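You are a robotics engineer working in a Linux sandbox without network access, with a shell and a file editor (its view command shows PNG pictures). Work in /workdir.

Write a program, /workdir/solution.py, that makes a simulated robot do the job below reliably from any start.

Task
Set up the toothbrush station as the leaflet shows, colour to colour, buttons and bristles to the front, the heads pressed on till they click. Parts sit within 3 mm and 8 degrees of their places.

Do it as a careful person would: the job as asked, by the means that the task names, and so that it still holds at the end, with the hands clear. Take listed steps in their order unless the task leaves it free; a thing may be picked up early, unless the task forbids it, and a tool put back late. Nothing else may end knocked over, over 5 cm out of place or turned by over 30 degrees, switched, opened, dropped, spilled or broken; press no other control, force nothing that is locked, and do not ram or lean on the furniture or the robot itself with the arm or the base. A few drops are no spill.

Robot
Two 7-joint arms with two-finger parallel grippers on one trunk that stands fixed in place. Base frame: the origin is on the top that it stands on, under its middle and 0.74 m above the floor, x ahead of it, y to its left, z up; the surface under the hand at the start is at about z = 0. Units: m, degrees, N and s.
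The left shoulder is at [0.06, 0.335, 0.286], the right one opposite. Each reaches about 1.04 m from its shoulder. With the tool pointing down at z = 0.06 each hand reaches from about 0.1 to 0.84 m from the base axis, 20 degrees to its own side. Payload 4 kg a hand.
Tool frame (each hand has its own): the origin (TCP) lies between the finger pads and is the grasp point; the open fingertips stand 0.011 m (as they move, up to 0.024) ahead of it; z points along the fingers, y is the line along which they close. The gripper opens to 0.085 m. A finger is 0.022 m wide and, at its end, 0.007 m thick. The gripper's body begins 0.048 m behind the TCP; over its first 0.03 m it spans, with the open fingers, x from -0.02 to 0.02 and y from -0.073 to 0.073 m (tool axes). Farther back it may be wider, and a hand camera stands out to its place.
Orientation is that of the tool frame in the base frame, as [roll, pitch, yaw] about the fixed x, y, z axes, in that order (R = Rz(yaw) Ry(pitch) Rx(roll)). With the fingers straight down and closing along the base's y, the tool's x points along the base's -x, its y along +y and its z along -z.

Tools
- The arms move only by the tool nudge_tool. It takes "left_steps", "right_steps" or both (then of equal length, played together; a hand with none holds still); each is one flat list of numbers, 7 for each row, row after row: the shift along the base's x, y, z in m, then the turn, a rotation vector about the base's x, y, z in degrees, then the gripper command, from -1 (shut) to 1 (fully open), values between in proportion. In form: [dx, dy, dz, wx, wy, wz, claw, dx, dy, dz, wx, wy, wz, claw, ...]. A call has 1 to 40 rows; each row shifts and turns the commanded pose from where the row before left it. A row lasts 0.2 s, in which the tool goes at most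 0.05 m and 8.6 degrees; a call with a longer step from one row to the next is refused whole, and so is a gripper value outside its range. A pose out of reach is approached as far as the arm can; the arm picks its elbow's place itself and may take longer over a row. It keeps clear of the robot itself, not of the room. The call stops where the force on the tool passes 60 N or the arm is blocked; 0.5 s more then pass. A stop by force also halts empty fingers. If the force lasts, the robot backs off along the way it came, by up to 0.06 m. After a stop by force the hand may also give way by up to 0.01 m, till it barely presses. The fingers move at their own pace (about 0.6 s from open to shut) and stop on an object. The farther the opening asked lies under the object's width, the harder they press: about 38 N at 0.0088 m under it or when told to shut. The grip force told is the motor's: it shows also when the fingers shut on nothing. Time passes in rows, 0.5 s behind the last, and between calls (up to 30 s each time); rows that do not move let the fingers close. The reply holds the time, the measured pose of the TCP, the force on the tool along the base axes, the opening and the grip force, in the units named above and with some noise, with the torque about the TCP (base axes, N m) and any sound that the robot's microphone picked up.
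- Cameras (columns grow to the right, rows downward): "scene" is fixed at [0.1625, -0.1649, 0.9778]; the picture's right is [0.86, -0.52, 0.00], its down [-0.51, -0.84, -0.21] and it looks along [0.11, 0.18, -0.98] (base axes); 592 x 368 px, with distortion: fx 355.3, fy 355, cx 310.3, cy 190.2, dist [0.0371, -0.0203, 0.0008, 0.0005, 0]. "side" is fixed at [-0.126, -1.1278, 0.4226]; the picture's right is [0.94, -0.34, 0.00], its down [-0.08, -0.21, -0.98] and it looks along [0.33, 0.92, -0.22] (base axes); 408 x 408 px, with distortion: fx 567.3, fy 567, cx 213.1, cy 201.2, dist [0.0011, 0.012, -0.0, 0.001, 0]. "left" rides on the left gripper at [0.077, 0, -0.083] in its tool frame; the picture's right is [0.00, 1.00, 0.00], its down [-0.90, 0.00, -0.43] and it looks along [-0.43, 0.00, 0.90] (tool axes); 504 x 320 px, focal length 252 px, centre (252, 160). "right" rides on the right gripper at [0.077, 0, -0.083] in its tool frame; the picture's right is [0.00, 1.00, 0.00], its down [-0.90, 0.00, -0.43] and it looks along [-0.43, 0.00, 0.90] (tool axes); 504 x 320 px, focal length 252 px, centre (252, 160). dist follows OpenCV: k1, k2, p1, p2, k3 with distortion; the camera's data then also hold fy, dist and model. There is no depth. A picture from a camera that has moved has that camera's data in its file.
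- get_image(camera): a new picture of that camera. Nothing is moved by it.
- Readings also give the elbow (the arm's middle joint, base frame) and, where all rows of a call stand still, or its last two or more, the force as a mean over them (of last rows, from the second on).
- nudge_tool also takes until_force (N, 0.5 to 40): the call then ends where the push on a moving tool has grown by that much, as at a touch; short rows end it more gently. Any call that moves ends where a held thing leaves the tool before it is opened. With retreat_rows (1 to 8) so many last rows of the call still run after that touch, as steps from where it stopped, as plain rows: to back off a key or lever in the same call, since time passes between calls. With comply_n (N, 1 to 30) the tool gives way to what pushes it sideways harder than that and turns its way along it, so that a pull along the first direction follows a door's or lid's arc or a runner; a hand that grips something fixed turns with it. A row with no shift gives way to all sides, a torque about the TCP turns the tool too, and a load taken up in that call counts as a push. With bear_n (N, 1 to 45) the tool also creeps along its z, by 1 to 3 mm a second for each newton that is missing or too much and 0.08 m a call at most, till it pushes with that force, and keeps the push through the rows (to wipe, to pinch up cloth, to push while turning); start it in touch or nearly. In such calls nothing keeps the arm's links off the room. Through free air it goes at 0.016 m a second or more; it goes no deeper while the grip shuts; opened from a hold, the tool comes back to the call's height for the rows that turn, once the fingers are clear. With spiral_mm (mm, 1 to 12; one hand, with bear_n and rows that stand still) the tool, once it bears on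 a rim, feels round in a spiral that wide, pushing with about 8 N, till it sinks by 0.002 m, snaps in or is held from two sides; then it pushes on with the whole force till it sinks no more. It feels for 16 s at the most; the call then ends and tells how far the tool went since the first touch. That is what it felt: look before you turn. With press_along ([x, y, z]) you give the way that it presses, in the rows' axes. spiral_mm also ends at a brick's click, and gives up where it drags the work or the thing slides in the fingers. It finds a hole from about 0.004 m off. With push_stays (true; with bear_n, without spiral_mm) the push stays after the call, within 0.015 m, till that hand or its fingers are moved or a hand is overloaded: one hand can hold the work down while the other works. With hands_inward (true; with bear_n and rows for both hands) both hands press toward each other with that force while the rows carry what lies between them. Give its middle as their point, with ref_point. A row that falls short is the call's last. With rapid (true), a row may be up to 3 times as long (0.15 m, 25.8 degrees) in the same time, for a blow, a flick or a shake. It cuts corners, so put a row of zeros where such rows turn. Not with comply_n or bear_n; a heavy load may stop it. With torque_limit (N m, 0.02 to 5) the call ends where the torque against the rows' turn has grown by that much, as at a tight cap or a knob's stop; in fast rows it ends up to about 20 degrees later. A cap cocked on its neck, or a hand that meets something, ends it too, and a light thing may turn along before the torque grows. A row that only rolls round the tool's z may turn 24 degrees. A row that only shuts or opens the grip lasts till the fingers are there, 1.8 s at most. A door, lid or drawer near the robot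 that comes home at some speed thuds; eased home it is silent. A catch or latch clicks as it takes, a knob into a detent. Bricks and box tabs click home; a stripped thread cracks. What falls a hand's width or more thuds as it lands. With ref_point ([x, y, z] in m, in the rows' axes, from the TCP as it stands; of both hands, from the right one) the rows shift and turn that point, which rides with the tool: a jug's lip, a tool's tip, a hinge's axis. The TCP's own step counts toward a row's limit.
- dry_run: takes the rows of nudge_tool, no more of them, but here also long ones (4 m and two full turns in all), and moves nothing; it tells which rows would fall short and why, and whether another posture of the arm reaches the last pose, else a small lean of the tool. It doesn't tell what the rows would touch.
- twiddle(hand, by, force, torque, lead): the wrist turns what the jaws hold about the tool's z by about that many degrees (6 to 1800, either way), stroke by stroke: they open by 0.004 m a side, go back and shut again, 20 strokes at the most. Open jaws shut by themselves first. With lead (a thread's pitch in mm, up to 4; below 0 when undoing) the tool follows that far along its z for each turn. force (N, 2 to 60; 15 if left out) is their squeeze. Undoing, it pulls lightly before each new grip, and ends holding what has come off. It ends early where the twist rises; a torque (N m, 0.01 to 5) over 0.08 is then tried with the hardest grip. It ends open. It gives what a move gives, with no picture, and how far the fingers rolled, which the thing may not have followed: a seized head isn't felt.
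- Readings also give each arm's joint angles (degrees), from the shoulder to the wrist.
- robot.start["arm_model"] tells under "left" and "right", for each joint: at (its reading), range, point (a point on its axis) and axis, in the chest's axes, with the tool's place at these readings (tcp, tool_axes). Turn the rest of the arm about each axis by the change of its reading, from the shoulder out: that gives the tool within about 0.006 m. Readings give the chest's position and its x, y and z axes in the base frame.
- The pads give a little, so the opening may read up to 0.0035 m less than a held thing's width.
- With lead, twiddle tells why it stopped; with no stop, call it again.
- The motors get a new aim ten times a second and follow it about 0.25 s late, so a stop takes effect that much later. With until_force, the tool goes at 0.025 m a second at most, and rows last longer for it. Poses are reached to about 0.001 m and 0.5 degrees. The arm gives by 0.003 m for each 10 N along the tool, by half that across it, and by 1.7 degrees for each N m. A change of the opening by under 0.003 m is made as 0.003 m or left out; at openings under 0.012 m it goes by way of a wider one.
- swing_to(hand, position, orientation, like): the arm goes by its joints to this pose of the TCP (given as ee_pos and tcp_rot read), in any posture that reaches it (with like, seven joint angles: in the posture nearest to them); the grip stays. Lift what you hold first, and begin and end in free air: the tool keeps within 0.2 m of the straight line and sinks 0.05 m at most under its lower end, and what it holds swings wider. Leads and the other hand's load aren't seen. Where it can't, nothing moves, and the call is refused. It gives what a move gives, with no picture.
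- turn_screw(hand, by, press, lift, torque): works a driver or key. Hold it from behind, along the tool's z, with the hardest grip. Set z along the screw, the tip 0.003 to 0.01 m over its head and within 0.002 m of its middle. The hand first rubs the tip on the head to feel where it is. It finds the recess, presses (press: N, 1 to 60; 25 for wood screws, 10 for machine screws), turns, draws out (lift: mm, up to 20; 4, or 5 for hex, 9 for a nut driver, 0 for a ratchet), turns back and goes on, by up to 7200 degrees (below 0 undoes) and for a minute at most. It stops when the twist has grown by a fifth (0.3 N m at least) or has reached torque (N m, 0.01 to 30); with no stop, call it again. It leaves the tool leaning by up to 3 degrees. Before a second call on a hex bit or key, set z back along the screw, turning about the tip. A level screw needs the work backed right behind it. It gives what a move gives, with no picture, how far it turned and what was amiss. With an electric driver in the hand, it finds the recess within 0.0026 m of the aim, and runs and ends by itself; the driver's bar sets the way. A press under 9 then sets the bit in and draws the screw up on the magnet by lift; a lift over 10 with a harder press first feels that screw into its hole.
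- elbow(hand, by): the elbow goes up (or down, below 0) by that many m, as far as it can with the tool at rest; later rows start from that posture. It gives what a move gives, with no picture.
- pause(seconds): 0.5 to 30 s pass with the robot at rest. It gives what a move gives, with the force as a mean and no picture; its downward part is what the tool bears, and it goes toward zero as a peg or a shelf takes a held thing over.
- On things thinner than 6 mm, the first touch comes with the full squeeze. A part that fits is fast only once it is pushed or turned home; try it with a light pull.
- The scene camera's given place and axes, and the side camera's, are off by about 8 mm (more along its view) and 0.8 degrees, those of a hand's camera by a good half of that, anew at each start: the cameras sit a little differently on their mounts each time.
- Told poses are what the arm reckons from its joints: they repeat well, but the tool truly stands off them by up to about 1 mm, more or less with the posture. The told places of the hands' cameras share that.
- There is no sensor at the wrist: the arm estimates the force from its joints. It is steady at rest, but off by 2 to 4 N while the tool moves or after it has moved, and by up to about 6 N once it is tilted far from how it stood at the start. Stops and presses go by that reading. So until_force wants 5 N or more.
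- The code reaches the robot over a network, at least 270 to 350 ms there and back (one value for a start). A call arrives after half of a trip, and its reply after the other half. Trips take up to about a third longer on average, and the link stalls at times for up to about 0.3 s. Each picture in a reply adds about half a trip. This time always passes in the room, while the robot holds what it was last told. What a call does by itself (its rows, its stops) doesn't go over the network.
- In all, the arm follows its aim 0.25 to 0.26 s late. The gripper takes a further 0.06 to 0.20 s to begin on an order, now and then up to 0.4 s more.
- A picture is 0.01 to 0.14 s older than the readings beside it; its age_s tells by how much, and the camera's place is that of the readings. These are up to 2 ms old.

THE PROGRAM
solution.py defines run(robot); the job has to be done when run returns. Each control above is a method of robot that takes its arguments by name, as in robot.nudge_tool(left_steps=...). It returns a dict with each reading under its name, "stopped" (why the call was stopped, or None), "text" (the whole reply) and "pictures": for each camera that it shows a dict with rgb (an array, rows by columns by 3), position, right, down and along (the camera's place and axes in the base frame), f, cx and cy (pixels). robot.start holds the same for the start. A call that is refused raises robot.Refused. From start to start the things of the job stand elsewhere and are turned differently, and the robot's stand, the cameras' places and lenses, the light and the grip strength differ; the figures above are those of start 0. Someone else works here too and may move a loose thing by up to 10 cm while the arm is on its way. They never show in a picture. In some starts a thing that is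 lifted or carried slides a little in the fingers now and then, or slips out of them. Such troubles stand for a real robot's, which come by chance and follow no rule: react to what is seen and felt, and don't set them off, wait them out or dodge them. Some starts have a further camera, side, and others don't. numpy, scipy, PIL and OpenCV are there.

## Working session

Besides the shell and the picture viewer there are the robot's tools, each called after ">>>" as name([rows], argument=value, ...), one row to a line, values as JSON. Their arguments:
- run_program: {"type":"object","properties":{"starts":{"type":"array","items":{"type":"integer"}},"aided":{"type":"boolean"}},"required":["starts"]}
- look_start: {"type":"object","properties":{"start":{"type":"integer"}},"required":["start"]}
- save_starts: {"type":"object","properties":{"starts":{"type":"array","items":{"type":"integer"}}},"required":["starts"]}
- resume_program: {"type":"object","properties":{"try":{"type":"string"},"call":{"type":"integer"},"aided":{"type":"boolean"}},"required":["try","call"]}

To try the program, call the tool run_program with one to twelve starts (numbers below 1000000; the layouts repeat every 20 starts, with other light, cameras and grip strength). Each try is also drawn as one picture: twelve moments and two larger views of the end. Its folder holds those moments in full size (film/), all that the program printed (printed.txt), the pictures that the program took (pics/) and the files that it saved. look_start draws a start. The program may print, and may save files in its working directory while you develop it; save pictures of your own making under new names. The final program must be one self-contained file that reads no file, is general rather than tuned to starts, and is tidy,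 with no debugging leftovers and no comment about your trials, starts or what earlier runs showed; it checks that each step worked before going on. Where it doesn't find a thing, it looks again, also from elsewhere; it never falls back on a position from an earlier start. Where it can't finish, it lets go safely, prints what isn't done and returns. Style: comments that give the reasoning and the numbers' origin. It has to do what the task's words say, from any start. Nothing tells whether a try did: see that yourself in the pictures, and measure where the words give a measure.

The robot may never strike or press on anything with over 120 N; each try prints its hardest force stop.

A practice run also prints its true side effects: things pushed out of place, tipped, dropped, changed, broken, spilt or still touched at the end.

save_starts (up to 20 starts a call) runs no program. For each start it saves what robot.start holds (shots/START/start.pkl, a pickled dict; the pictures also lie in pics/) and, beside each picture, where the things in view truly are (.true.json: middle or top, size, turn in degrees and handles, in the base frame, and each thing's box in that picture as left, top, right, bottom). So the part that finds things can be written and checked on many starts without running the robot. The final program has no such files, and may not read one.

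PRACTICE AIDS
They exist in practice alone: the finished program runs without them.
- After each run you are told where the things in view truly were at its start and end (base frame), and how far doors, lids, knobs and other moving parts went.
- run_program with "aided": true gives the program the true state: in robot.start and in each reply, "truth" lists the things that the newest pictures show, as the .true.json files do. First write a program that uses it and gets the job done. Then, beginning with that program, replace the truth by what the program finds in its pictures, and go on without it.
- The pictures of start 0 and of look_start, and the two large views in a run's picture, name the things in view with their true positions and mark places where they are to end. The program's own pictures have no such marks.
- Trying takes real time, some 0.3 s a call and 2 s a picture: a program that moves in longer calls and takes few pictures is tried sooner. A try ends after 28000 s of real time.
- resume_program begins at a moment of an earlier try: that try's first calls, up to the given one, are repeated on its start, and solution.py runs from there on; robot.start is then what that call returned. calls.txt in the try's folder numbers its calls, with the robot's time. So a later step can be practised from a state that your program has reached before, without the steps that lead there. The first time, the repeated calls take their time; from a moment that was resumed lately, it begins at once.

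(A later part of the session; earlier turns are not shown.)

```bash
cd /workdir; cat src/d_parts.py
```

```text
# ---------------------------------------------------------------------------------------------
# The parts.  Their frames: origin in the middle, z up as they finally stand, -x to the front.
# ---------------------------------------------------------------------------------------------
class Piece:
    """A column with rounded-rectangle sections (z, x of the middle, flat x, flat y, radius)."""

    def __init__(self, colour, sections, samples=6, ends=(-1, 1)):
        self.colour, self.ends, self.sections = colour, ends, np.array(sections, float)
        low, high = self.sections[[0, -1], 0]
        self.sides = self.at(low + (high - low) * (np.arange(samples) + 0.5) / samples)
        around = np.linspace(0, 2 * np.pi, 36, endpoint=False)[:, None]
        self.hull = self.rim(self.sections, around[::3]).reshape(-1, 3)
        dense = self.at(np.linspace(low, high, int((high - low) / 0.002) + 2))
        filled = np.vstack([dense] + [self.sections[[0, -1]] * [1, 1, k, k, k] for k in (0.2, 0.5, 0.75)])
        self.skin = self.rim(filled, around).reshape(-1, 3)

    def at(self, heights):
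        return np.stack([np.interp(heights, self.sections[:, 0], column) for column in self.sections.T], axis=-1)

    @staticmethod
    def rim(sections, angles):
        """The points of these sections where the surface faces these azimuths."""
        z, x, flat_x, flat_y, radius = sections.T
        cos, sin = np.cos(angles), np.sin(angles)
        return np.stack(np.broadcast_arrays(x + flat_x * np.tanh(4 * cos) + radius * cos,
                                            flat_y * np.tanh(4 * sin) + radius * sin, z), axis=-1)

    def outline(self, eyes):
        """The outline seen from each eye (part frame): its points and their outward directions."""
        x, y, z = (eyes - [self.sides[0, 1], 0, 0]).T[..., None]
        facing = np.arctan2(y, x)
        half = np.arccos(np.minimum(1, self.sides[:, 4].mean() / np.hypot(x, y)))
        arc, count = np.linspace(-0.85, 0.85, 7), len(self.sides)
        angles = [np.repeat(facing + half, count, axis=1), np.repeat(facing - half, count, axis=1)]
        sections, lengthwise = [self.sides, self.sides], [np.zeros(2 * count)]
        for end in self.ends:  # of an end that faces the eye the far rim is the outline, else the near
            section = self.sections[-1 if end > 0 else 0]
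            angles.append(np.where(end * (z - section[0]) > 0, facing + np.pi + (np.pi - half) * arc,
                                   facing + half * arc))
            sections.append(np.tile(section, (len(arc), 1)))
            lengthwise.append(np.full(len(arc), 0.7 * end))
        angles, lengthwise = np.hstack(angles), np.concatenate(lengthwise)
        radial = np.sqrt(1 - lengthwise ** 2)
        outward = np.stack(np.broadcast_arrays(radial * np.cos(angles), radial * np.sin(angles), lengthwise), axis=-1)
        return self.rim(np.vstack(sections), angles), outward


def rod(colour, low, high, radius, samples=2):
    return Piece(colour, [(low, 0, 0, 0, radius), (high, 0, 0, 0, radius)], samples)


def stretch(low, high):
    return np.outer(np.arange(low + 0.0005, high, 0.001), UP)


class Hold:
    """Where the pads may take a part: a line of points 1 mm apart, and the part's width there.  The
    centres lie along the z of the axes, the azimuths are those of the jaws about it (0: closing along
    y).  Only a final hold fixes the part in the fingers well enough to put it in its place."""

    def __init__(self, line, width, centres, azimuths=range(0, 360, 15), cost=0.0, final=True, axes=np.eye(3)):
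        self.line, self.width, self.centres, self.azimuths = line, width, centres, azimuths
        self.cost, self.final, self.axes = cost, final, axes


class Part:
    """A kind of part tells:
    marks      which way round it is: (colour, points, weight, the side they show from or None)
    clue       what gives it away if its own colour is a common one: (colour, points)
    entry      how far it sinks from the first rim that it can meet to its seat
    slack      how far over its seat it may be let go; proud: how far over it it rests till it is pressed
    most_lean  how far the tool may lean while it puts the part there
    bites      how far the fingertips may reach past a hold's centre; shifts: the same across the pads
    grip       how much of its axis the pads should cover; keep_off: the stretch that they must not
    """
    marks, shifts, slack, proud = (), (0,), 0.0, 0.0
    clue = keep_off = stand = rests_on = None
    round = reversible = socketed = False

    def __init__(self, name, pieces):
        self.name, self.pieces = name, pieces
        self.skin = np.vstack([piece.skin for piece in pieces])
        self.hull = np.vstack([piece.hull for piece in pieces])
        self.pose, self.seat = None, None  # None while it is lost; its place in the station's frame
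        self.last_seen, self.views = np.array([0.25, 0.0, 0.0]), []
        self.on_shaft = False  # whether it may be on its shaft
        self.pressed, self.done, self.tries, self.bad_picks = False, False, 0, []

    def solids(self):
        return [carry(self.pose, piece.hull) for piece in self.pieces]

    def underside(self, poses):
        """How far the lowest point lies under the middle."""
        return -np.min(poses[..., 2, :3] @ self.hull.T, axis=-1)


class Handle(Part):
    socketed = True
    entry, most_lean, bites, grip = 0.016, 20, (0.012, 0.007), 0.015
    keep_off = stretch(0, 0.02)  # the button must not be pressed
    holds = [Hold(stretch(-0.06, 0.046), 0.027, (0.042, 0.039, -0.015, -0.03, -0.045), (0, 180)),
             Hold(stretch(-0.06, 0.046), 0.023, (0.042, 0.039, -0.015, -0.03, -0.045), (90, 270), cost=0.6),
             Hold(stretch(-0.06, 0.046), 0.027, (0.039, -0.015, -0.04), cost=2.0, final=False)]
    stand = box_corners((-0.018, 0.018), (-0.02, 0.02), [0.023])

    def __init__(self, colour):
        body = [(z, 0, 0.0032, 0.0052, r) for z, r in ((-0.075, 0.007), (-0.06, 0.0083), (0.04, 0.008), (0.0505, 0.0065))]
        super().__init__(colour + ' handle', [Piece(colour, body, 12), rod(None, 0.05, 0.075, 0.0025)])
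        self.seat = np.array([0, SOCKETS[colour], SOCKET_FLOOR + 0.075])
        # The white button is 11 mm wide; points just in and just out of its sides tell the handle's turn.
        self.marks = [(colour, box_corners([-0.0115], sides, (0.004, 0.009, 0.014)), weight, (-1, 0, 0))
                      for sides, weight in (((-0.0047, 0, 0.0047), -0.5), ((-0.0064, 0.0064), 0.3))]


class Ring(Part):
    round = reversible = True
    entry, most_lean, bites, grip = 0.024, 55, (0.007, 0.004), 0.007
    shifts, slack = (0, -0.004, 0.004), 0.008
    holds = [Hold(stretch(-0.0045, 0.0045), 0.0185, (0,)),
             Hold(turn_z(np.arange(0, 360, 8)) @ [0.007, 0, 0], 0.009, (0,), (0, 180), cost=1.0, final=False,
                  axes=turn([90, 0, 0]))]  # by its faces, when it stands on edge
    # The outline is nearly round from most sides; the hole's place in it tells the tilt.
    marks = [('hole', np.outer([0.003 * face], UP), 0.8, face * UP) for face in (-1, 1)]

    def __init__(self, colour, handle):
        super().__init__(colour + ' ring', [rod(colour, -0.0045, 0.0045, 0.0095)])
        self.rests_on, self.seat = handle, handle.seat + (0.051 + 0.0045) * UP


class Head(Part):
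    entry, proud, most_lean, bites, grip = 0.015, 0.009, 10, (0.008, 0.004), 0.012
    holds = [Hold(stretch(0.014, 0.034), 0.011, (0.022,), (0, 180)),  # flat sides, which square it up
             Hold(stretch(-0.034, -0.008), 0.0135, (-0.026, -0.02, -0.014), cost=0.3, final=False)]
    clue = 'cyan', box_corners((-0.011, -0.008, -0.005), (-0.003, 0, 0.003), (0.017, 0.023, 0.029))  # the bristles
    marks = [(*clue, 0.2, None)]
    stand = box_corners((-0.005, 0.005), (-0.005, 0.005), [0.023])

    def __init__(self, handle, ring):
        stem = [(z, 0, 0, 0, r) for z, r in ((-0.035, 0.007), (-0.022, 0.0072), (0.012, 0.004))]
        brush = [(z, -0.005, 0.006, 0.0035, 0.002) for z in (0.014, 0.033)]
        super().__init__('head for the ' + handle.name,
                         [Piece('pale', stem, 8, ends=(-1,)), Piece('pale', brush, 4, ends=(1,))])
        self.rests_on, self.seat = ring, ring.seat + (0.0045 + 0.035) * UP


class Timer(Part):
    round = socketed = True
    entry, most_lean, bites, grip = 0.016, 65, (0.02, 0.012, 0.007), 0.007
    holds = [Hold(stretch(0.030, 0.038), 0.0235, (0.034,)),
             Hold(stretch(-0.038, -0.019), 0.0235, (-0.028,), cost=0.5, final=False),
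             Hold(stretch(-0.019, 0.030), 0.0225, (0.02, 0.005), cost=1.5)]
    marks = [('cyan', np.outer((-0.016, -0.013, -0.010), UP), 0.1, None)]  # the sand

    def __init__(self):
        super().__init__('sand timer', [rod('yellow', -0.038, -0.019, 0.012, 3), rod('yellow', 0.030, 0.038, 0.012),
                                        rod(None, -0.019, 0.030, 0.011)])
        self.seat = np.array([0, TIMER_HOLE, SOCKET_FLOOR + 0.038])


# ---------------------------------------------------------------------------------------------
# The room as a height map
# ---------------------------------------------------------------------------------------------
TALL = 1.0  # what can't be passed over
TABLE_BACK = -0.1  # x of the table's edge behind the robot


class Relief:
    CELL, CORNER, SIZE = 0.002, np.array([-0.2, -0.8], np.float32), (550, 800)

    def __init__(self, heights=None):
        self.heights = np.zeros(self.SIZE, np.float32) if heights is None else heights
        self.x, self.y = (self.CORNER[i] + self.CELL * np.arange(self.SIZE[i]) for i in (0, 1))

    def cells(self, points):
        index = ((points[..., :2] - self.CORNER) / self.CELL + 0.5).astype(np.int32)
        return np.clip(index[..., 0], 0, self.SIZE[0] - 1), np.clip(index[..., 1], 0, self.SIZE[1] - 1)

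    def height(self, points):
        return self.heights[self.cells(points)]

    def gap(self, poses, points):
        """For each pose, the least height of these points over what stands under them."""
        if poses.ndim > 2 and poses[..., 0, 0].size > 500:  # in batches, to spare memory
            flat = poses.reshape(-1, 4, 4)
            return np.concatenate([self.gap(flat[i:i + 500], points)
                                   for i in range(0, len(flat), 500)]).reshape(poses.shape[:-2])
        world = carry(poses.astype(np.float32), points.astype(np.float32))
        return np.min(world[..., 2] - self.height(world), axis=-1)

    def within(self, corners):
        outline = cv2.convexHull(np.stack(self.cells(corners)[::-1], axis=-1))
        return cv2.fillConvexPoly(np.zeros(self.SIZE, np.uint8), outline, 1) > 0

    def add_block(self, corners):
        np.maximum(self.heights, self.within(corners) * np.float32(corners[:, 2].max()), out=self.heights)

    def add_points(self, points):
        np.maximum.at(self.heights, self.cells(points), points[:, 2])

    def widened(self, margin):
        size = 2 * round(margin / self.CELL) + 1
        return Relief(cv2.dilate(self.heights, cv2.getStructuringElement(cv2.MORPH_ELLIPSE, (size, size))))


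def pillar(x, y, radius, top):
    return rod(None, 0, top, radius * 1.03).hull + [x, y, 0]


class Scene:
    """What is known of the room.  The station stands loose on the board and may be shifted."""
    BOARD = box_corners((-0.13, 0.15), (-0.33, 0.33), [BOARD_TOP])
    STATION = box_corners((-0.045, 0.045), (-0.108, 0.108), [STATION_TOP])
    ROBOT = [pillar(0.06, 0.335, 0.048, TALL), pillar(0.06, -0.335, 0.048, TALL),  # the arms' feet
             pillar(0, 0, 0.052, 0.06), box_corners((-0.09, 0.073), (-0.032, 0.032), [0.105]),  # the mast's foot
             box_corners((-0.2, 0.025), (-0.025, 0.025), [TALL])]

    def __init__(self):
        self.handles = [Handle(colour) for colour in ('pink', 'orange', 'blue')]
        self.rings = [Ring(handle.pieces[0].colour, handle) for handle in self.handles]
        self.heads = [Head(handle, ring) for handle, ring in zip(self.handles, self.rings)]
        self.timer = Timer()
        self.parts = self.handles + self.rings + self.heads + [self.timer]
        self.station = None  # x, y, yaw
        self.board = None  # its frame is the station's at the start
        self.stands = []  # the handles' holders and the heads' pegs
        self.leaflet, self.wall = None, None  # x of the leaflet's foot, y of the wall on the left

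    @property
    def frame(self):
        return station_pose(*self.station)

    def set_station(self, station):
        if self.station is None:
            # The leaflet's foot stands at least 15 mm behind the board, the wall 0.26 m beside it.
            self.board, self.leaflet, self.wall = station_pose(*station), station[0] + 0.165, station[1] + 0.59
        else:
            shift = station_pose(*station) @ np.linalg.inv(self.frame)
            for part in self.parts:
                if part.pose is not None and self.ground().height(part.pose[:3, 3]) > BOARD_TOP + 0.001:
                    part.pose = shift @ part.pose
        self.station = np.array(station)

    def goal(self, part):
        return self.frame @ frame(part.seat)

    def ground(self):
        """What things can lie on."""
        relief = Relief()
        relief.add_block(carry(self.board, self.BOARD))
        relief.add_block(carry(self.frame, self.STATION))
        return relief

    def relief(self, without=()):
        relief = self.ground()
        for block in self.ROBOT + self.stands:
            relief.add_block(block)
        x, y = relief.x, relief.y
        leaflet = np.clip((x - self.leaflet) * 1.9, 0, 0.275)  # 0.265 m high, leaning back by 30 degrees
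        relief.heights += np.outer(leaflet, abs(y - self.board[1, 3]) < 0.34)
        relief.heights[x > self.leaflet + 0.2] = relief.heights[:, y > self.wall] = TALL
        for part in self.parts:
            if part.pose is not None and part not in without:
                relief.add_points(carry(part.pose, part.skin))
        return relief

    def solids(self, without=()):
        return [solid for part in self.parts if part.pose is not None and part not in without for solid in part.solids()]

    def lookalikes(self, colour):
        """The station's own marks of a colour: the socket's frame and the label in front."""
        if colour not in SOCKETS:
            return []
        x, y = FRAME_HALF
        strips = [box_corners(*ranges, [STATION_TOP]) for side in (-1, 1) for ranges in
                  (((side * x, side * (x - 0.004)), (-y, y)), ((-x, x), (side * y, side * (y - 0.004))))]
        label = box_corners([-0.045], (-0.012, 0.012), (0.012, 0.028))
        return [carry(self.frame, corners + [0, SOCKETS[colour], 0]) for corners in strips + [label]]


# ---------------------------------------------------------------------------------------------
# Finding a part's pose in pictures
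# ---------------------------------------------------------------------------------------------
# Spreads of a pose search: shift (m) and turn along x, y, z, and the turn about the part's axis.
FREE = np.array([0.004, 0.004, 0.004, 8, 8, 8, 25])
LEVEL = np.array([0.001, 0.001, 0.001, 0, 0, 2, 10])
RESTING = np.array([0.0015, 0.0015, 0, 0, 0, 2, 10])
SHIFTED = np.array([0.0015, 0.0015, 0, 0, 0, 0, 0])
NEUTRAL = 0.3  # what a hidden bit of outline is worth
CONVINCING = 0.5


class Finder:
    """Rates poses of a part: its colour should lie just inside of its outline, not just outside."""

    def __init__(self, scene, part, views):
        self.part, self.views, self.ground, self.goal = part, views, scene.ground(), scene.goal(part)
        self.random = np.random.default_rng(0)
        colours = {piece.colour for piece in part.pieces if piece.colour} | {mark[0] for mark in part.marks}
        others = scene.solids(without=[part])
        self.evidence = [{colour: view.evidence(colour, others + scene.lookalikes(colour)) for colour in colours}
                         for view in views]
        self.cover, self.others = scene.relief(without=scene.parts), scene.relief(without=[part])
        self.floor = Relief(cv2.erode(self.ground.heights, np.ones((5, 5))))  # no part lies deeper than this
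        for y in [*SOCKETS.values(), TIMER_HOLE]:
            self.floor.heights[self.floor.within(carry(scene.frame, pillar(0, y, 0.02, 0)))] = SOCKET_FLOOR

    def rate(self, poses, band=0.0012):
        """Per pose: the score, the mean contrast along the visible outline (1 at best), and how
        much outline is visible (in whole views).  band is how far from the outline to look."""
        score, contrast, visible = np.zeros((3, len(poses)))
        for view, evidence in zip(self.views, self.evidence):
            local = np.linalg.inv(view.camera()) @ poses
            eyes = -np.einsum('nij,ni->nj', local[:, :3, :3], local[:, :3, 3])
            width = np.maximum(band, 1.5 * local[:, 2, 3] / view.focal)[:, None, None]
            values = []
            for piece in (piece for piece in self.part.pieces if piece.colour):
                points, outward = piece.outline(eyes)
                inside, outside = (sample(evidence[piece.colour], view.pixels(carry(local, points + way * width * outward)))
                                   for way in (-1, 1))
                world = carry(poses, points)
                cover = self.cover.height(world)
                sunk = (world[..., 2] < cover - 0.002) & (cover < 0.04) & self.part.socketed & (poses[:, 2:3, 2] > 0.9)
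                values.append(np.where(sunk, np.nan, inside - outside))
            values = np.hstack(values)
            contrast += np.nansum(values, axis=1) / values.shape[1]
            visible += np.isfinite(values).mean(axis=1)
            for colour, points, weight, normal in self.part.marks:
                agrees = np.nan_to_num(sample(evidence[colour], view.pixels(carry(local, points))) - 0.4).mean(axis=1)
                shows = 1 if normal is None else ramp(eyes @ normal / np.linalg.norm(eyes, axis=1), 0.15, 0.4)
                score += weight * agrees * shows
        buried = np.clip(-self.floor.gap(poses, self.part.hull) - 0.002, 0, None)
        score += contrast - NEUTRAL * visible - 100 * buried
        return score, contrast / (visible + 1e-9), visible

    def refine(self, pose, spread, band=0.0012, rounds=10, count=140):
        """Cross-entropy search: draw poses, and draw the next ones like the best of them."""
        def varied(changes):
            axes = turn(changes[:, 3:6]) @ pose[:3, :3] @ turn_z(changes[:, 6] * (not self.part.round))
            return frame(pose[:3, 3] + changes[:, :3], axes)

        mean, covariance = np.zeros(7), np.eye(7)
        for _ in range(rounds):
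            draws = self.random.multivariate_normal(mean, covariance, count)
            best = draws[np.argsort(-self.rate(varied(draws * spread), band)[0])[:count // 7]]
            covariance = 0.25 * covariance + 0.75 * (best - mean).T @ (best - mean) / len(best)
            mean = best.mean(axis=0)
        return varied(mean[None] * spread)[0]

    def best_of(self, poses, handicap=0.0):
        return poses[int(np.argmax(self.rate(np.array(poses))[0] - handicap))]

    def polish(self, pose):
        """Fit closely, trying the ways round that look alike, and prefer the pose in which the
        part would rest: upright or lying, and on the ground.  A tilt
        counts only if something props it; a ring's shows poorly, so it has to fit much better."""
        part = self.part
        pose = self.refine(pose, FREE * 0.5, 0.002, 6)
        turns = [0] if part.round else [0, 90, 180, 270]
        flips = [0] if part.reversible or pose[2, 2] > 0.9 else [0, 180]
        middle = -0.012 * isinstance(part, Handle) * UP  # of what is coloured
        ways = [pose @ frame(middle) @ frame(-turn([flip, 0, 0]) @ middle, turn([flip, 0, 0]) @ turn_z(spin))
                for flip in flips for spin in turns]
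        pose = self.refine(self.best_of([self.refine(way, FREE * 0.4, 0.002, 4) for way in ways]), FREE * 0.2)
        if part.reversible and pose[2, 2] < 0:
            pose = pose @ frame([0, 0, 0], turn([180, 0, 0]))
        tilt = angle_between(pose[:3, 2], UP)
        ideal = 90 * round(tilt / 90)
        around = part.skin[::3] + 0.004 * unit(part.skin[::3])
        propped = np.ptp(self.others.height(carry(pose, around))) > 0.004
        level = frame(pose[:3, 3], turn(unit(upright_turn(pose[:3, 2]) + 1e-9) * (ideal - tilt)) @ pose[:3, :3])
        spread = np.ones(7)
        if ideal == 90 and not part.round:  # on one of its faces, and tipped until both ends bear
            spin, spread[6] = np.degrees(np.arctan2(level[2, 1], level[2, 0])), 0
            tips = frame(level[:3, 3], turn(np.outer(spaced(-10, 10, 1), np.cross(UP, level[:3, 2]))) @ level[:3, :3])
            faces = [tips @ frame([0, 0, 0], turn_z(spin + face)) for face in turns]
            level = self.best_of([self.refine(self.grounded(face[part.underside(face).argmin()]), RESTING * spread, 0.002, 4)
                                  for face in faces])
        handicap = [np.inf if not propped and (ideal > 0 or tilt > 10) else 0.2 if part.reversible else 0.1, 0.07, 0]
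        return self.best_of([pose, self.refine(level, LEVEL * spread), self.refine(self.grounded(level), RESTING * spread)],
                            np.array(handicap) * len(self.views))

    def grounded(self, pose):
        return raised(pose, -self.floor.gap(pose, self.part.hull))

    def guesses(self, spots, count):
        """Random resting poses that put one of these spots (colour, points) on a blob of its colour."""
        part, random, poses = self.part, self.random, []
        for view, evidence in zip(self.views, self.evidence):
            for colour, points in spots:
                blobs = (np.nan_to_num(evidence[colour]) > 0.5).astype(np.uint8)
                labels = cv2.connectedComponents(blobs)[1]
                v, u = np.nonzero(blobs if colour == 'cyan' else cv2.erode(blobs, np.ones((2, 2), np.uint8)))
                rays = view.rays(np.c_[u, v])
                depth = cv2.distanceTransform(blobs, cv2.DIST_L2, 3)[v, u] ** 2  # the middles count most
                weight = depth / np.bincount(labels[v, u], depth)[labels[v, u]] ** 0.75
                weight *= self.cover.height(view.eye + rays * (0.03 - view.eye[2]) / rays[:, 2:]) < 0.3
                if weight.sum() == 0:
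                    continue
                n = count // len(self.views) // len(spots)
                rays = rays[random.choice(len(rays), n, p=weight / weight.sum())]
                tilt = np.choose(random.choice(3, n, p=(0.25, 0.55, 0.2)), [0, 90, random.uniform(0, 110, n)])
                axes = (turn_z(random.uniform(0, 360, n)) @ turn(np.outer(tilt, [0, 1, 0]))
                        @ turn_z(random.uniform(0, 360, n)))
                arm = np.einsum('nij,nj->ni', axes, points[random.integers(len(points), size=n)])
                over_ground = part.underside(axes) + arm[:, 2]
                ground = BOARD_TOP
                for _ in range(2):
                    place = view.eye + rays * ((ground + over_ground - view.eye[2]) / rays[:, 2])[:, None] - arm
                    ground = self.ground.height(place)
                poses.append(frame(place, axes)[(self.cover.height(place) < 0.06) & (rays[:, 2] < -0.3)])
        return np.concatenate(poses) if poses else np.zeros((0, 4, 4))

    def convincing(self, pose):
        """Whether the part shows well at this pose and could be at rest there, on the ground or on
        its shaft.  That rules out its picture on the leaflet."""
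        part, place = self.part, pose[:3, 3]
        _, contrast, visible = self.rate(pose[None], 0.002)
        borne = self.ground.gap(pose, part.hull) < 0.004 or np.linalg.norm(place - self.goal[:3, 3]) < 0.015
        clear = contrast[0] > 0.7 and visible[0] > 1.3  # then a trace of the clue will do, unless the part lies on it
        revealed = part.clue is None or (clear and pose[2, 0] > 0.5) or (0.05 if clear else 0.2) < max(
            np.nan_to_num(sample(evidence[part.clue[0]], view.project(carry(pose[None], part.clue[1])))).mean()
            for view, evidence in zip(self.views, self.evidence))
        return (contrast[0] > CONVINCING and visible[0] > 0.7 and borne and revealed and
                place[0] > TABLE_BACK and self.cover.height(place) < 0.05)

    def gone(self, pose, enough=0.8):
        """Whether the pictures show enough of this place to tell that the part isn't there."""
        _, contrast, visible = self.rate(pose[None], 0.003)
        return contrast[0] < 0.3 and visible[0] > enough

    def find(self, starts):
        """The part's pose near one of these, or elsewhere if that fits clearly better; else None."""
        poses = [self.polish(self.refine(start, FREE * 0.7, 0.003, 5)) for start in starts]
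        poses = [pose for pose in poses if self.convincing(pose)]
        other = self.search()
        if other is None or not poses:
            return self.best_of(poses) if poses else other
        return self.best_of(poses + [other], np.r_[np.zeros(len(poses)), 0.1 * len(self.views)])

    def search(self):
        """The part's pose wherever these pictures show it, else None."""
        pose = self.search_from([self.part.clue]) if self.part.clue else None
        spots = [(piece.colour, piece.sides[:, [1, 2, 0]] * [1, 0, 1]) for piece in self.part.pieces if piece.colour]
        return self.search_from(spots) if pose is None else pose

    def search_from(self, spots):
        poses = self.guesses(spots, 8000)
        if len(poses) == 0:
            return None
        score, _, visible = self.rate(poses, 0.004)
        poses = poses[np.argsort(-(score + 0.2 * visible * (score > -0.2 * visible)))[:400]]
        starts = []
        while len(poses) and len(starts) < 8:
            starts.append(self.refine(poses[0], FREE, 0.003, 7, 100))
            alike = abs(poses[:, :3, 2] @ poses[0, :3, 2]) > 0.85
            poses = poses[~(alike & (np.linalg.norm(poses[:, :3, 3] - poses[0, :3, 3], axis=1) < 0.02))]
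        starts = np.array(starts)[np.argsort(-self.rate(np.array(starts), 0.002)[0])[:3]]
        poses = [pose for pose in map(self.polish, starts) if self.convincing(pose)]
        return self.best_of(poses) if poses else None
```

```bash
cd /workdir; cat src/e_plan.py
```

```text
# ---------------------------------------------------------------------------------------------
# Planning: routes, viewpoints and grasps
# ---------------------------------------------------------------------------------------------
class Room:
    """The scene as one hand meets it.  The other arm is parked beyond 0.26 m on its own side."""

    def __init__(self, scene, hand, without=()):
        self.hand, self.relief = hand, scene.relief(without)
        heights = self.relief.heights.copy()
        heights[:, self.relief.y * hand.side < -0.26] = TALL
        self.close, roomy = Relief(heights).widened(0.002), Relief(heights.copy())
        roomy.add_block(pillar(*hand.shoulder[:2], FOOT_ZONE, TALL))
        self.upper, self.near = roomy.widened(0.002), roomy.widened(0.006)
        self.wide = Relief(np.maximum(Relief(heights * (heights < TALL)).widened(0.012).heights, self.upper.heights))
        lost = any(part.pose is None for part in scene.parts if part not in without)
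        self.crossing = Relief(np.maximum(self.wide.heights, 0.085 * lost))  # a lost timer may stand anywhere

    def gap(self, poses, opening):
        """How far the gripper could sink from these poses.  The fingers may pass things at 2 mm, and
        their last 20 mm may enter the zone round the foot; the rest is less exactly known and keeps 6 mm."""
        points = finger_points(opening)
        tips = points[:, 2] > fingertip(opening) - 0.02
        return np.min([self.close.gap(poses, points[tips]), self.upper.gap(poses, points[~tips]),
                       self.near.gap(poses, BODY_POINTS) - 0.005], axis=0)

    def crowding(self, poses, opening):
        """A cost for poses that pass things more closely than they have to."""
        return (0.3 * (self.near.gap(poses, finger_points(opening)) < -0.002) +
                0.3 * (self.wide.gap(poses, BODY_POINTS) < 0.008))

    def route(self, hand, target):
        """Straight up, across by way of one point, and straight down; None if there is no such way.
        A load is carried low, so that it would not fall far."""
        points = np.vstack([finger_points(hand.jaws)[::3], BODY_POINTS] + ([] if hand.load is None else [hand.load]))
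        start = hand.over(hand.pose, 0.008)
        a, b = hand.coordinates(start), hand.coordinates(target)
        x, y, share = combinations(spaced(-0.15, 0.15, 0.05), spaced(-0.15, 0.15, 0.075), (0, 0.5, 1))
        detours = a + np.outer(share, b - a)
        detours[:, :2] = (a + b)[:2] / 2 + np.c_[x, y * max(1, abs(b - a)[1] / 0.3)]
        for vias in ([(a + b)[None] / 2] if hand.load is None else []) + [np.vstack([(a + b) / 2, detours])]:
            ways = np.concatenate([np.linspace(a, vias, 14, axis=1), np.linspace(vias, b, 14, axis=1)], axis=1)
            ways[..., 2] = 0
            poses = tool_pose(ways)
            lowest = (0.03 if hand.load is None else 0.01) - self.crossing.gap(poses, points).min(axis=1)
            length = np.linalg.norm(np.diff(ways[..., :2], axis=1), axis=2).sum(axis=1)
            for extra in (0, 0.06, 0.14):  # near its shoulder the arm reaches better when higher
                height = np.maximum(lowest, min(a[2], b[2])) + extra
                heights = np.linspace(np.maximum(a[2], height), np.maximum(b[2], height), 28, axis=1)
                strain = hand.strain(raised(poses, heights))[:, 1:].max(axis=1)
                cost = np.where((strain < 1.15) & (height < 0.45), length + 4 * height + 0.05 * strain, np.inf)
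                best = cost.argmin()
                if np.isfinite(cost[best]):
                    corners = [0, 27] if best == 0 else [0, 13, 27]
                    path = [*raised(poses[best, corners], heights[best, corners]), target]
                    return path if np.allclose(start[:2, 3], hand.pose[:2, 3]) else [start] + path
        return None

    def viewpoints(self, point, distance, spots, taken, front=None, floor=0.0):
        """Tool poses to look at a point from, the best first.  Good ones are close, see the spots at a
        slant, unhidden and against plain ground, and differ from the directions already taken."""
        far, lean, bearing, yaw = combinations((1, 1.2, 1.45), (0, 15, 30, 45), range(0, 360, 45), range(0, 360, 20))
        far, lean, bearing, yaw = (a[(lean > 0) | (bearing == 0)] for a in (far, lean, np.radians(bearing), yaw))
        poses = looking_at(point, far * distance, lean * np.cos(bearing), lean * np.sin(bearing), yaw)
        strain = self.hand.strain(poses)
        usable = (strain < 0.7) & (poses[:, 2, 3] > floor) & (poses[:, 0, 3] > 0.1)  # in front of the arm's foot
        points = np.vstack([finger_points(FULL_OPENING)[::3], finger_points(0.03)[::3], BODY_POINTS])
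        usable[usable] = self.wide.gap(poses[usable], points) > 0.025
        if not usable.any():
            return []
        poses = poses[usable]
        eyes = carry(poses, CAMERA_PLACE[None])
        rays = unit(eyes - spots)[:, :, None]
        before, behind = (spots[:, None] + rays * span[:, None] for span in (spaced(0.012, 0.2, 0.004), spaced(-0.3, -0.02, 0.01)))
        hidden = (self.relief.height(before) > before[..., 2]).any(axis=2).mean(axis=1)
        busy = ((self.relief.height(behind) > behind[..., 2]) & (behind[..., 2] > 0.02)).any(axis=2).mean(axis=1)
        way = unit(eyes[:, 0] - point)
        slant = 45 if np.ptp(spots[:, 2]) > 0.04 else 30
        swing = abs(self.hand.coordinates(poses)[:, 5] - self.hand.coordinates(self.hand.pose)[5])
        cost = ((far - 1 + lean / 120 + 0.4 * strain)[usable] + 2 * hidden + 0.4 * busy + swing / 700 +
                ((angle_between(way, UP) - slant) / 30) ** 2)
        for other in taken:
            cost += 1.5 * ramp(-angle_between(way, other), -55, 0) / len(taken) ** 0.5
        if front is not None:
            cost += 0.8 * ramp(-way @ front, -0.5, 0)
        return poses[np.argsort(cost)[:12]]


class Move:
    """Take a part at pick, with the jaws opened so far, and put it down at rest.  grip is the tool's
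    pose in the part's frame; stop is how far over rest the fingers make it stay."""

    def __init__(self, hand, hold, opening, pick, grip, cost):
        self.hand, self.hold, self.opening, self.pick, self.grip, self.cost = hand, hold, opening, pick, grip, cost
        self.rest, self.stop, self.final = None, 0.0, False
        self.release = round(hold.width + 0.009, 4)

    def load(self, part):
        return carry(np.linalg.inv(self.grip), part.skin[::7])

    def hover(self, part):
        """How far over its rest the part is brought before it is lowered."""
        return part.entry + 0.02 if self.final else self.stop + 0.012


class Planner:
    STEEPEST = 60  # lean of the tool beyond which its wrist comes too near the table

    def __init__(self, scene, hands, part):
        self.scene, self.part = scene, part
        self.rooms = {hand: Room(scene, hand, without=[part]) for hand in hands}

    def picks(self, hand, hold, final):
        """All ways for this hand to take the part by this hold."""
        part, room, tip = self.part, self.rooms[hand], fingertip(hold.width)
        tilts = [t for t in range(-180, 180, 5) if not final or part.reversible or abs(t) <= part.most_lean]
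        azimuth, tilt, centre, bite, shift = combinations(hold.azimuths, tilts, hold.centres, part.bites, part.shifts)
        axes = hold.axes @ turn_z(azimuth) @ turn(np.outer(tilt, [0, 1, 0])) @ DOWN
        poses = part.pose @ frame(np.outer(centre, hold.axes[:, 2]), axes) @ frame(np.c_[shift, 0 * shift, bite - tip])
        cost = hold.cost + 20 * abs(shift) - bite
        usable = (lean_of(poses) <= self.STEEPEST) & (abs(poses[:, 2, 1]) < 0.55) & (room.hand.strain(poses) < 1)
        poses, cost = poses[usable], cost[usable]
        if len(poses) == 0:
            return []
        crowded, shut, moves = Room(self.scene, hand), room.gap(poses, hold.width), []
        for play, extra in ((0.018, 0.0), (0.010, 0.5)):
            # The tool goes down as far as it can; what counts is how much the pads then cover.
            opening = round(hold.width + play, 4)
            lift = np.clip(0.0012 - np.minimum(shut, crowded.close.gap(poses, finger_points(opening)) + 0.0005), 0, None)
            picks = raised(poses, lift)
            grips = np.linalg.inv(part.pose) @ picks
            x, y, z = np.moveaxis(carry(np.linalg.inv(grips), hold.line), -1, 0)
            covered = 0.001 * np.sum((abs(x) < PAD_HALF_WIDTH - 0.002) & (abs(y) < 0.002) &
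                                     (z < tip - 0.0005) & (z > tip - PAD_LENGTH + 0.002), axis=1)
            usable = covered >= 0.55 * part.grip
            if part.keep_off is not None:
                x, _, z = np.moveaxis(carry(np.linalg.inv(grips), part.keep_off), -1, 0)
                usable &= ~np.any((abs(x) < PAD_HALF_WIDTH) & (z < tip), axis=1)
            usable[usable] = crowded.gap(picks[usable], opening) > 0
            picks, grips = picks[usable], grips[usable]
            lever = np.linalg.norm((picks[:, :3, 3] + 0.015 * picks[:, :3, 2] - part.pose[:3, 3])[:, :2], axis=1)
            total = ((cost + 2 * np.clip(1 - covered / part.grip, 0, 1))[usable] + extra + 5 * lever +
                     self.effort(room, picks, opening))
            # Grasps like one that failed (to about 25 degrees and 30 mm) cost more, and like two are out.
            failed = sum(np.exp(-np.sum((picks - pick)[:, :3] ** 2 * [2.5, 2.5, 2.5, 1000], axis=(1, 2)))
                         for pick in part.bad_picks)
            total += np.where(failed < 1.05, failed, np.inf)
            moves += [Move(hand, hold, opening, *each) for each in zip(picks, grips, total) if np.isfinite(each[2])]
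        return moves

    def effort(self, room, poses, opening):
        """The cost of working at these poses, which are reached and left vertically."""
        strain = np.maximum(room.hand.strain(poses), room.hand.strain(raised(poses, 0.05)))
        return np.where(strain < 1, (lean_of(poses) / 45) ** 2 + 0.5 * strain + room.crowding(poses, opening), np.inf)

    def put_costs(self, move, rests, final):
        """For each of these poses of the held part: the cost of putting it there, and how far over it
        the fingers stop."""
        room, poses = self.rooms[move.hand], rests @ move.grip
        cost, stop = np.full(len(poses), np.inf), np.zeros(len(poses))
        usable = (lean_of(poses) <= (self.part.most_lean + 0.5 if final else self.STEEPEST)) & (room.hand.strain(poses) < 1)
        if usable.any():
            poses = poses[usable]
            gap = np.minimum(room.gap(poses, move.release), room.close.gap(poses, finger_points(move.hold.width)))
            stop[usable] = np.clip(-gap, 0, None)
            swing = abs(move.hand.coordinates(poses)[:, 5] - move.hand.coordinates(move.pick)[5])
            cost[usable] = self.effort(room, raised(poses, stop[usable]), move.release) + swing / 600
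        return np.where(stop <= self.part.slack + 0.0005, cost + 50 * stop, np.inf), stop

    def seats(self):
        part = self.part
        spin, flip = combinations(range(0, 360, 15) if part.round else [0], (0, 180) if part.reversible else [0])
        return self.scene.goal(part) @ frame([0, 0, 0], turn_z(spin) @ turn(np.outer(flip, [1, 0, 0])))

    def free_rests(self, axes):
        """Poses on free spots of the board with these axes, turned about the vertical, and a cost for
        being far away, or near other things or the edge."""
        scene, part = self.scene, self.part
        free = abs(scene.relief(without=[part]).heights - BOARD_TOP) < 0.001
        room = Relief(cv2.distanceTransform(free.astype(np.uint8), cv2.DIST_L2, 5) * Relief.CELL)
        x, y, yaw = combinations(spaced(-0.1, 0.1, 0.025), spaced(-0.3, 0.3, 0.025), range(0, 360, 30))
        rests = scene.board @ frame(np.c_[x, y, 0 * x + BOARD_TOP + part.underside(axes)], turn_z(yaw) @ axes)
        space = room.height(carry(rests, part.hull[::2])).min(axis=1)
        cost = 1.5 * ramp(-space, -0.05, -0.012) + 2.5 * np.linalg.norm(rests[:, :2, 3] - part.pose[:2, 3], axis=1)
        best = np.argsort(np.where(space > 0.012, cost, np.inf))[:min(400, np.sum(space > 0.012))]
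        return rests[best], cost[best]

    def direct(self, active):
        """The cheapest move that takes the part to its seat, or None."""
        moves = [move for hand in self.rooms for hold in self.part.holds if hold.final
                 for move in self.picks(hand, hold, True)]
        seats, best, least = self.seats(), None, np.inf
        for move in moves:
            move.cost += 0.15 * (move.hand is not active)
        for move in sorted(moves, key=lambda move: move.cost)[:400]:
            if move.cost >= least:
                break
            cost, stop = self.put_costs(move, seats, True)
            i = cost.argmin()
            if move.cost + cost[i] < least:
                best, least = move, move.cost + cost[i]
                move.rest, move.stop, move.final = seats[i], stop[i], True
        return best

    def aside(self, moves, lying):
        """Moves that stand the part up, or lay it down, on a free spot; the cheapest first."""
        part, options = self.part, []
        if lying:
            axis = part.pose[:3, 2]
            ways = [turn(unit(upright_turn(axis) + 1e-9) * (90 - angle_between(axis, UP))) @ part.pose[:3, :3]]
        else:
            ways = [np.eye(3)] + [turn([180, 0, 0])] * part.reversible
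        for axes in ways:
            rests, crowding = self.free_rests(axes)
            leans = [lean_of(axes @ move.grip[:3, :3]) for move in moves]
            order = np.argsort([move.cost + (lean / 45) ** 2 for move, lean in zip(moves, leans)])
            unlike = {}  # of grips with the same attitude only the cheapest
            for i in order:
                if leans[i] <= self.STEEPEST:
                    unlike.setdefault((moves[i].hand, *moves[i].grip[:3, :3].round(2).ravel()), moves[i])
            for move in list(unlike.values())[:16]:
                cost, stop = self.put_costs(move, rests, False)
                options += [(move.cost + c, move, rest, s) for c, rest, s in zip(cost + crowding, rests, stop) if c < np.inf]
        return sorted(options, key=lambda option: option[0])

    def way_out(self, move):
        """Where the hand can put down what it holds, as it now hangs: (pose, stop) or (None, None)."""
        rests, crowding = self.free_rests(self.part.pose[:3, :3])
        cost, stop = self.put_costs(move, rests, False)
        best = np.argmin(cost + crowding) if np.isfinite(cost).any() else None
        return (None, None) if best is None else (rests[best], stop[best])

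    def plan(self, active, depth=3):
        """The next move toward the seat: there at once, else upright onto a free spot, else laid out
        where it can be taken better.  The latter two only if there is a way on from there: a direct one
        or, at full depth, one by way of standing up."""
        move, part = self.direct(active), self.part
        if move or depth == 0:
            return move
        moves = [move for hand in self.rooms for hold in part.holds for move in self.picks(hand, hold, False)]
        start = part.pose
        for lying, onward_depth in ((False, 0), (True, 0), (True, 1))[:depth]:
            tried = []
            for _, move, rest, stop in self.aside(moves, lying) if moves else []:
                if len(tried) < 10 and all(np.sum((rest - other) ** 2 * [1, 1, 1, 200]) > 1 for other in tried):
                    tried.append(rest)
                    part.pose = rest
                    onward = self.plan(move.hand, onward_depth)
                    part.pose = start
                    if onward:
                        move.rest, move.stop = rest, stop
                        return move
        return None

    def next_move(self, active):
        """A planned move for which the loaded hand also has a route; None if there is none."""
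        for _ in range(5):
            move = self.plan(active)
            if move is None:
                break
            loaded = copy(move.hand)
            loaded.pose, loaded.jaws, loaded.load = move.pick, move.hold.width, move.load(self.part)
            if self.rooms[move.hand].route(loaded, loaded.over(move.rest @ move.grip, move.hover(self.part))):
                return move
            self.part.bad_picks += [move.pick] * 2
        return None
```

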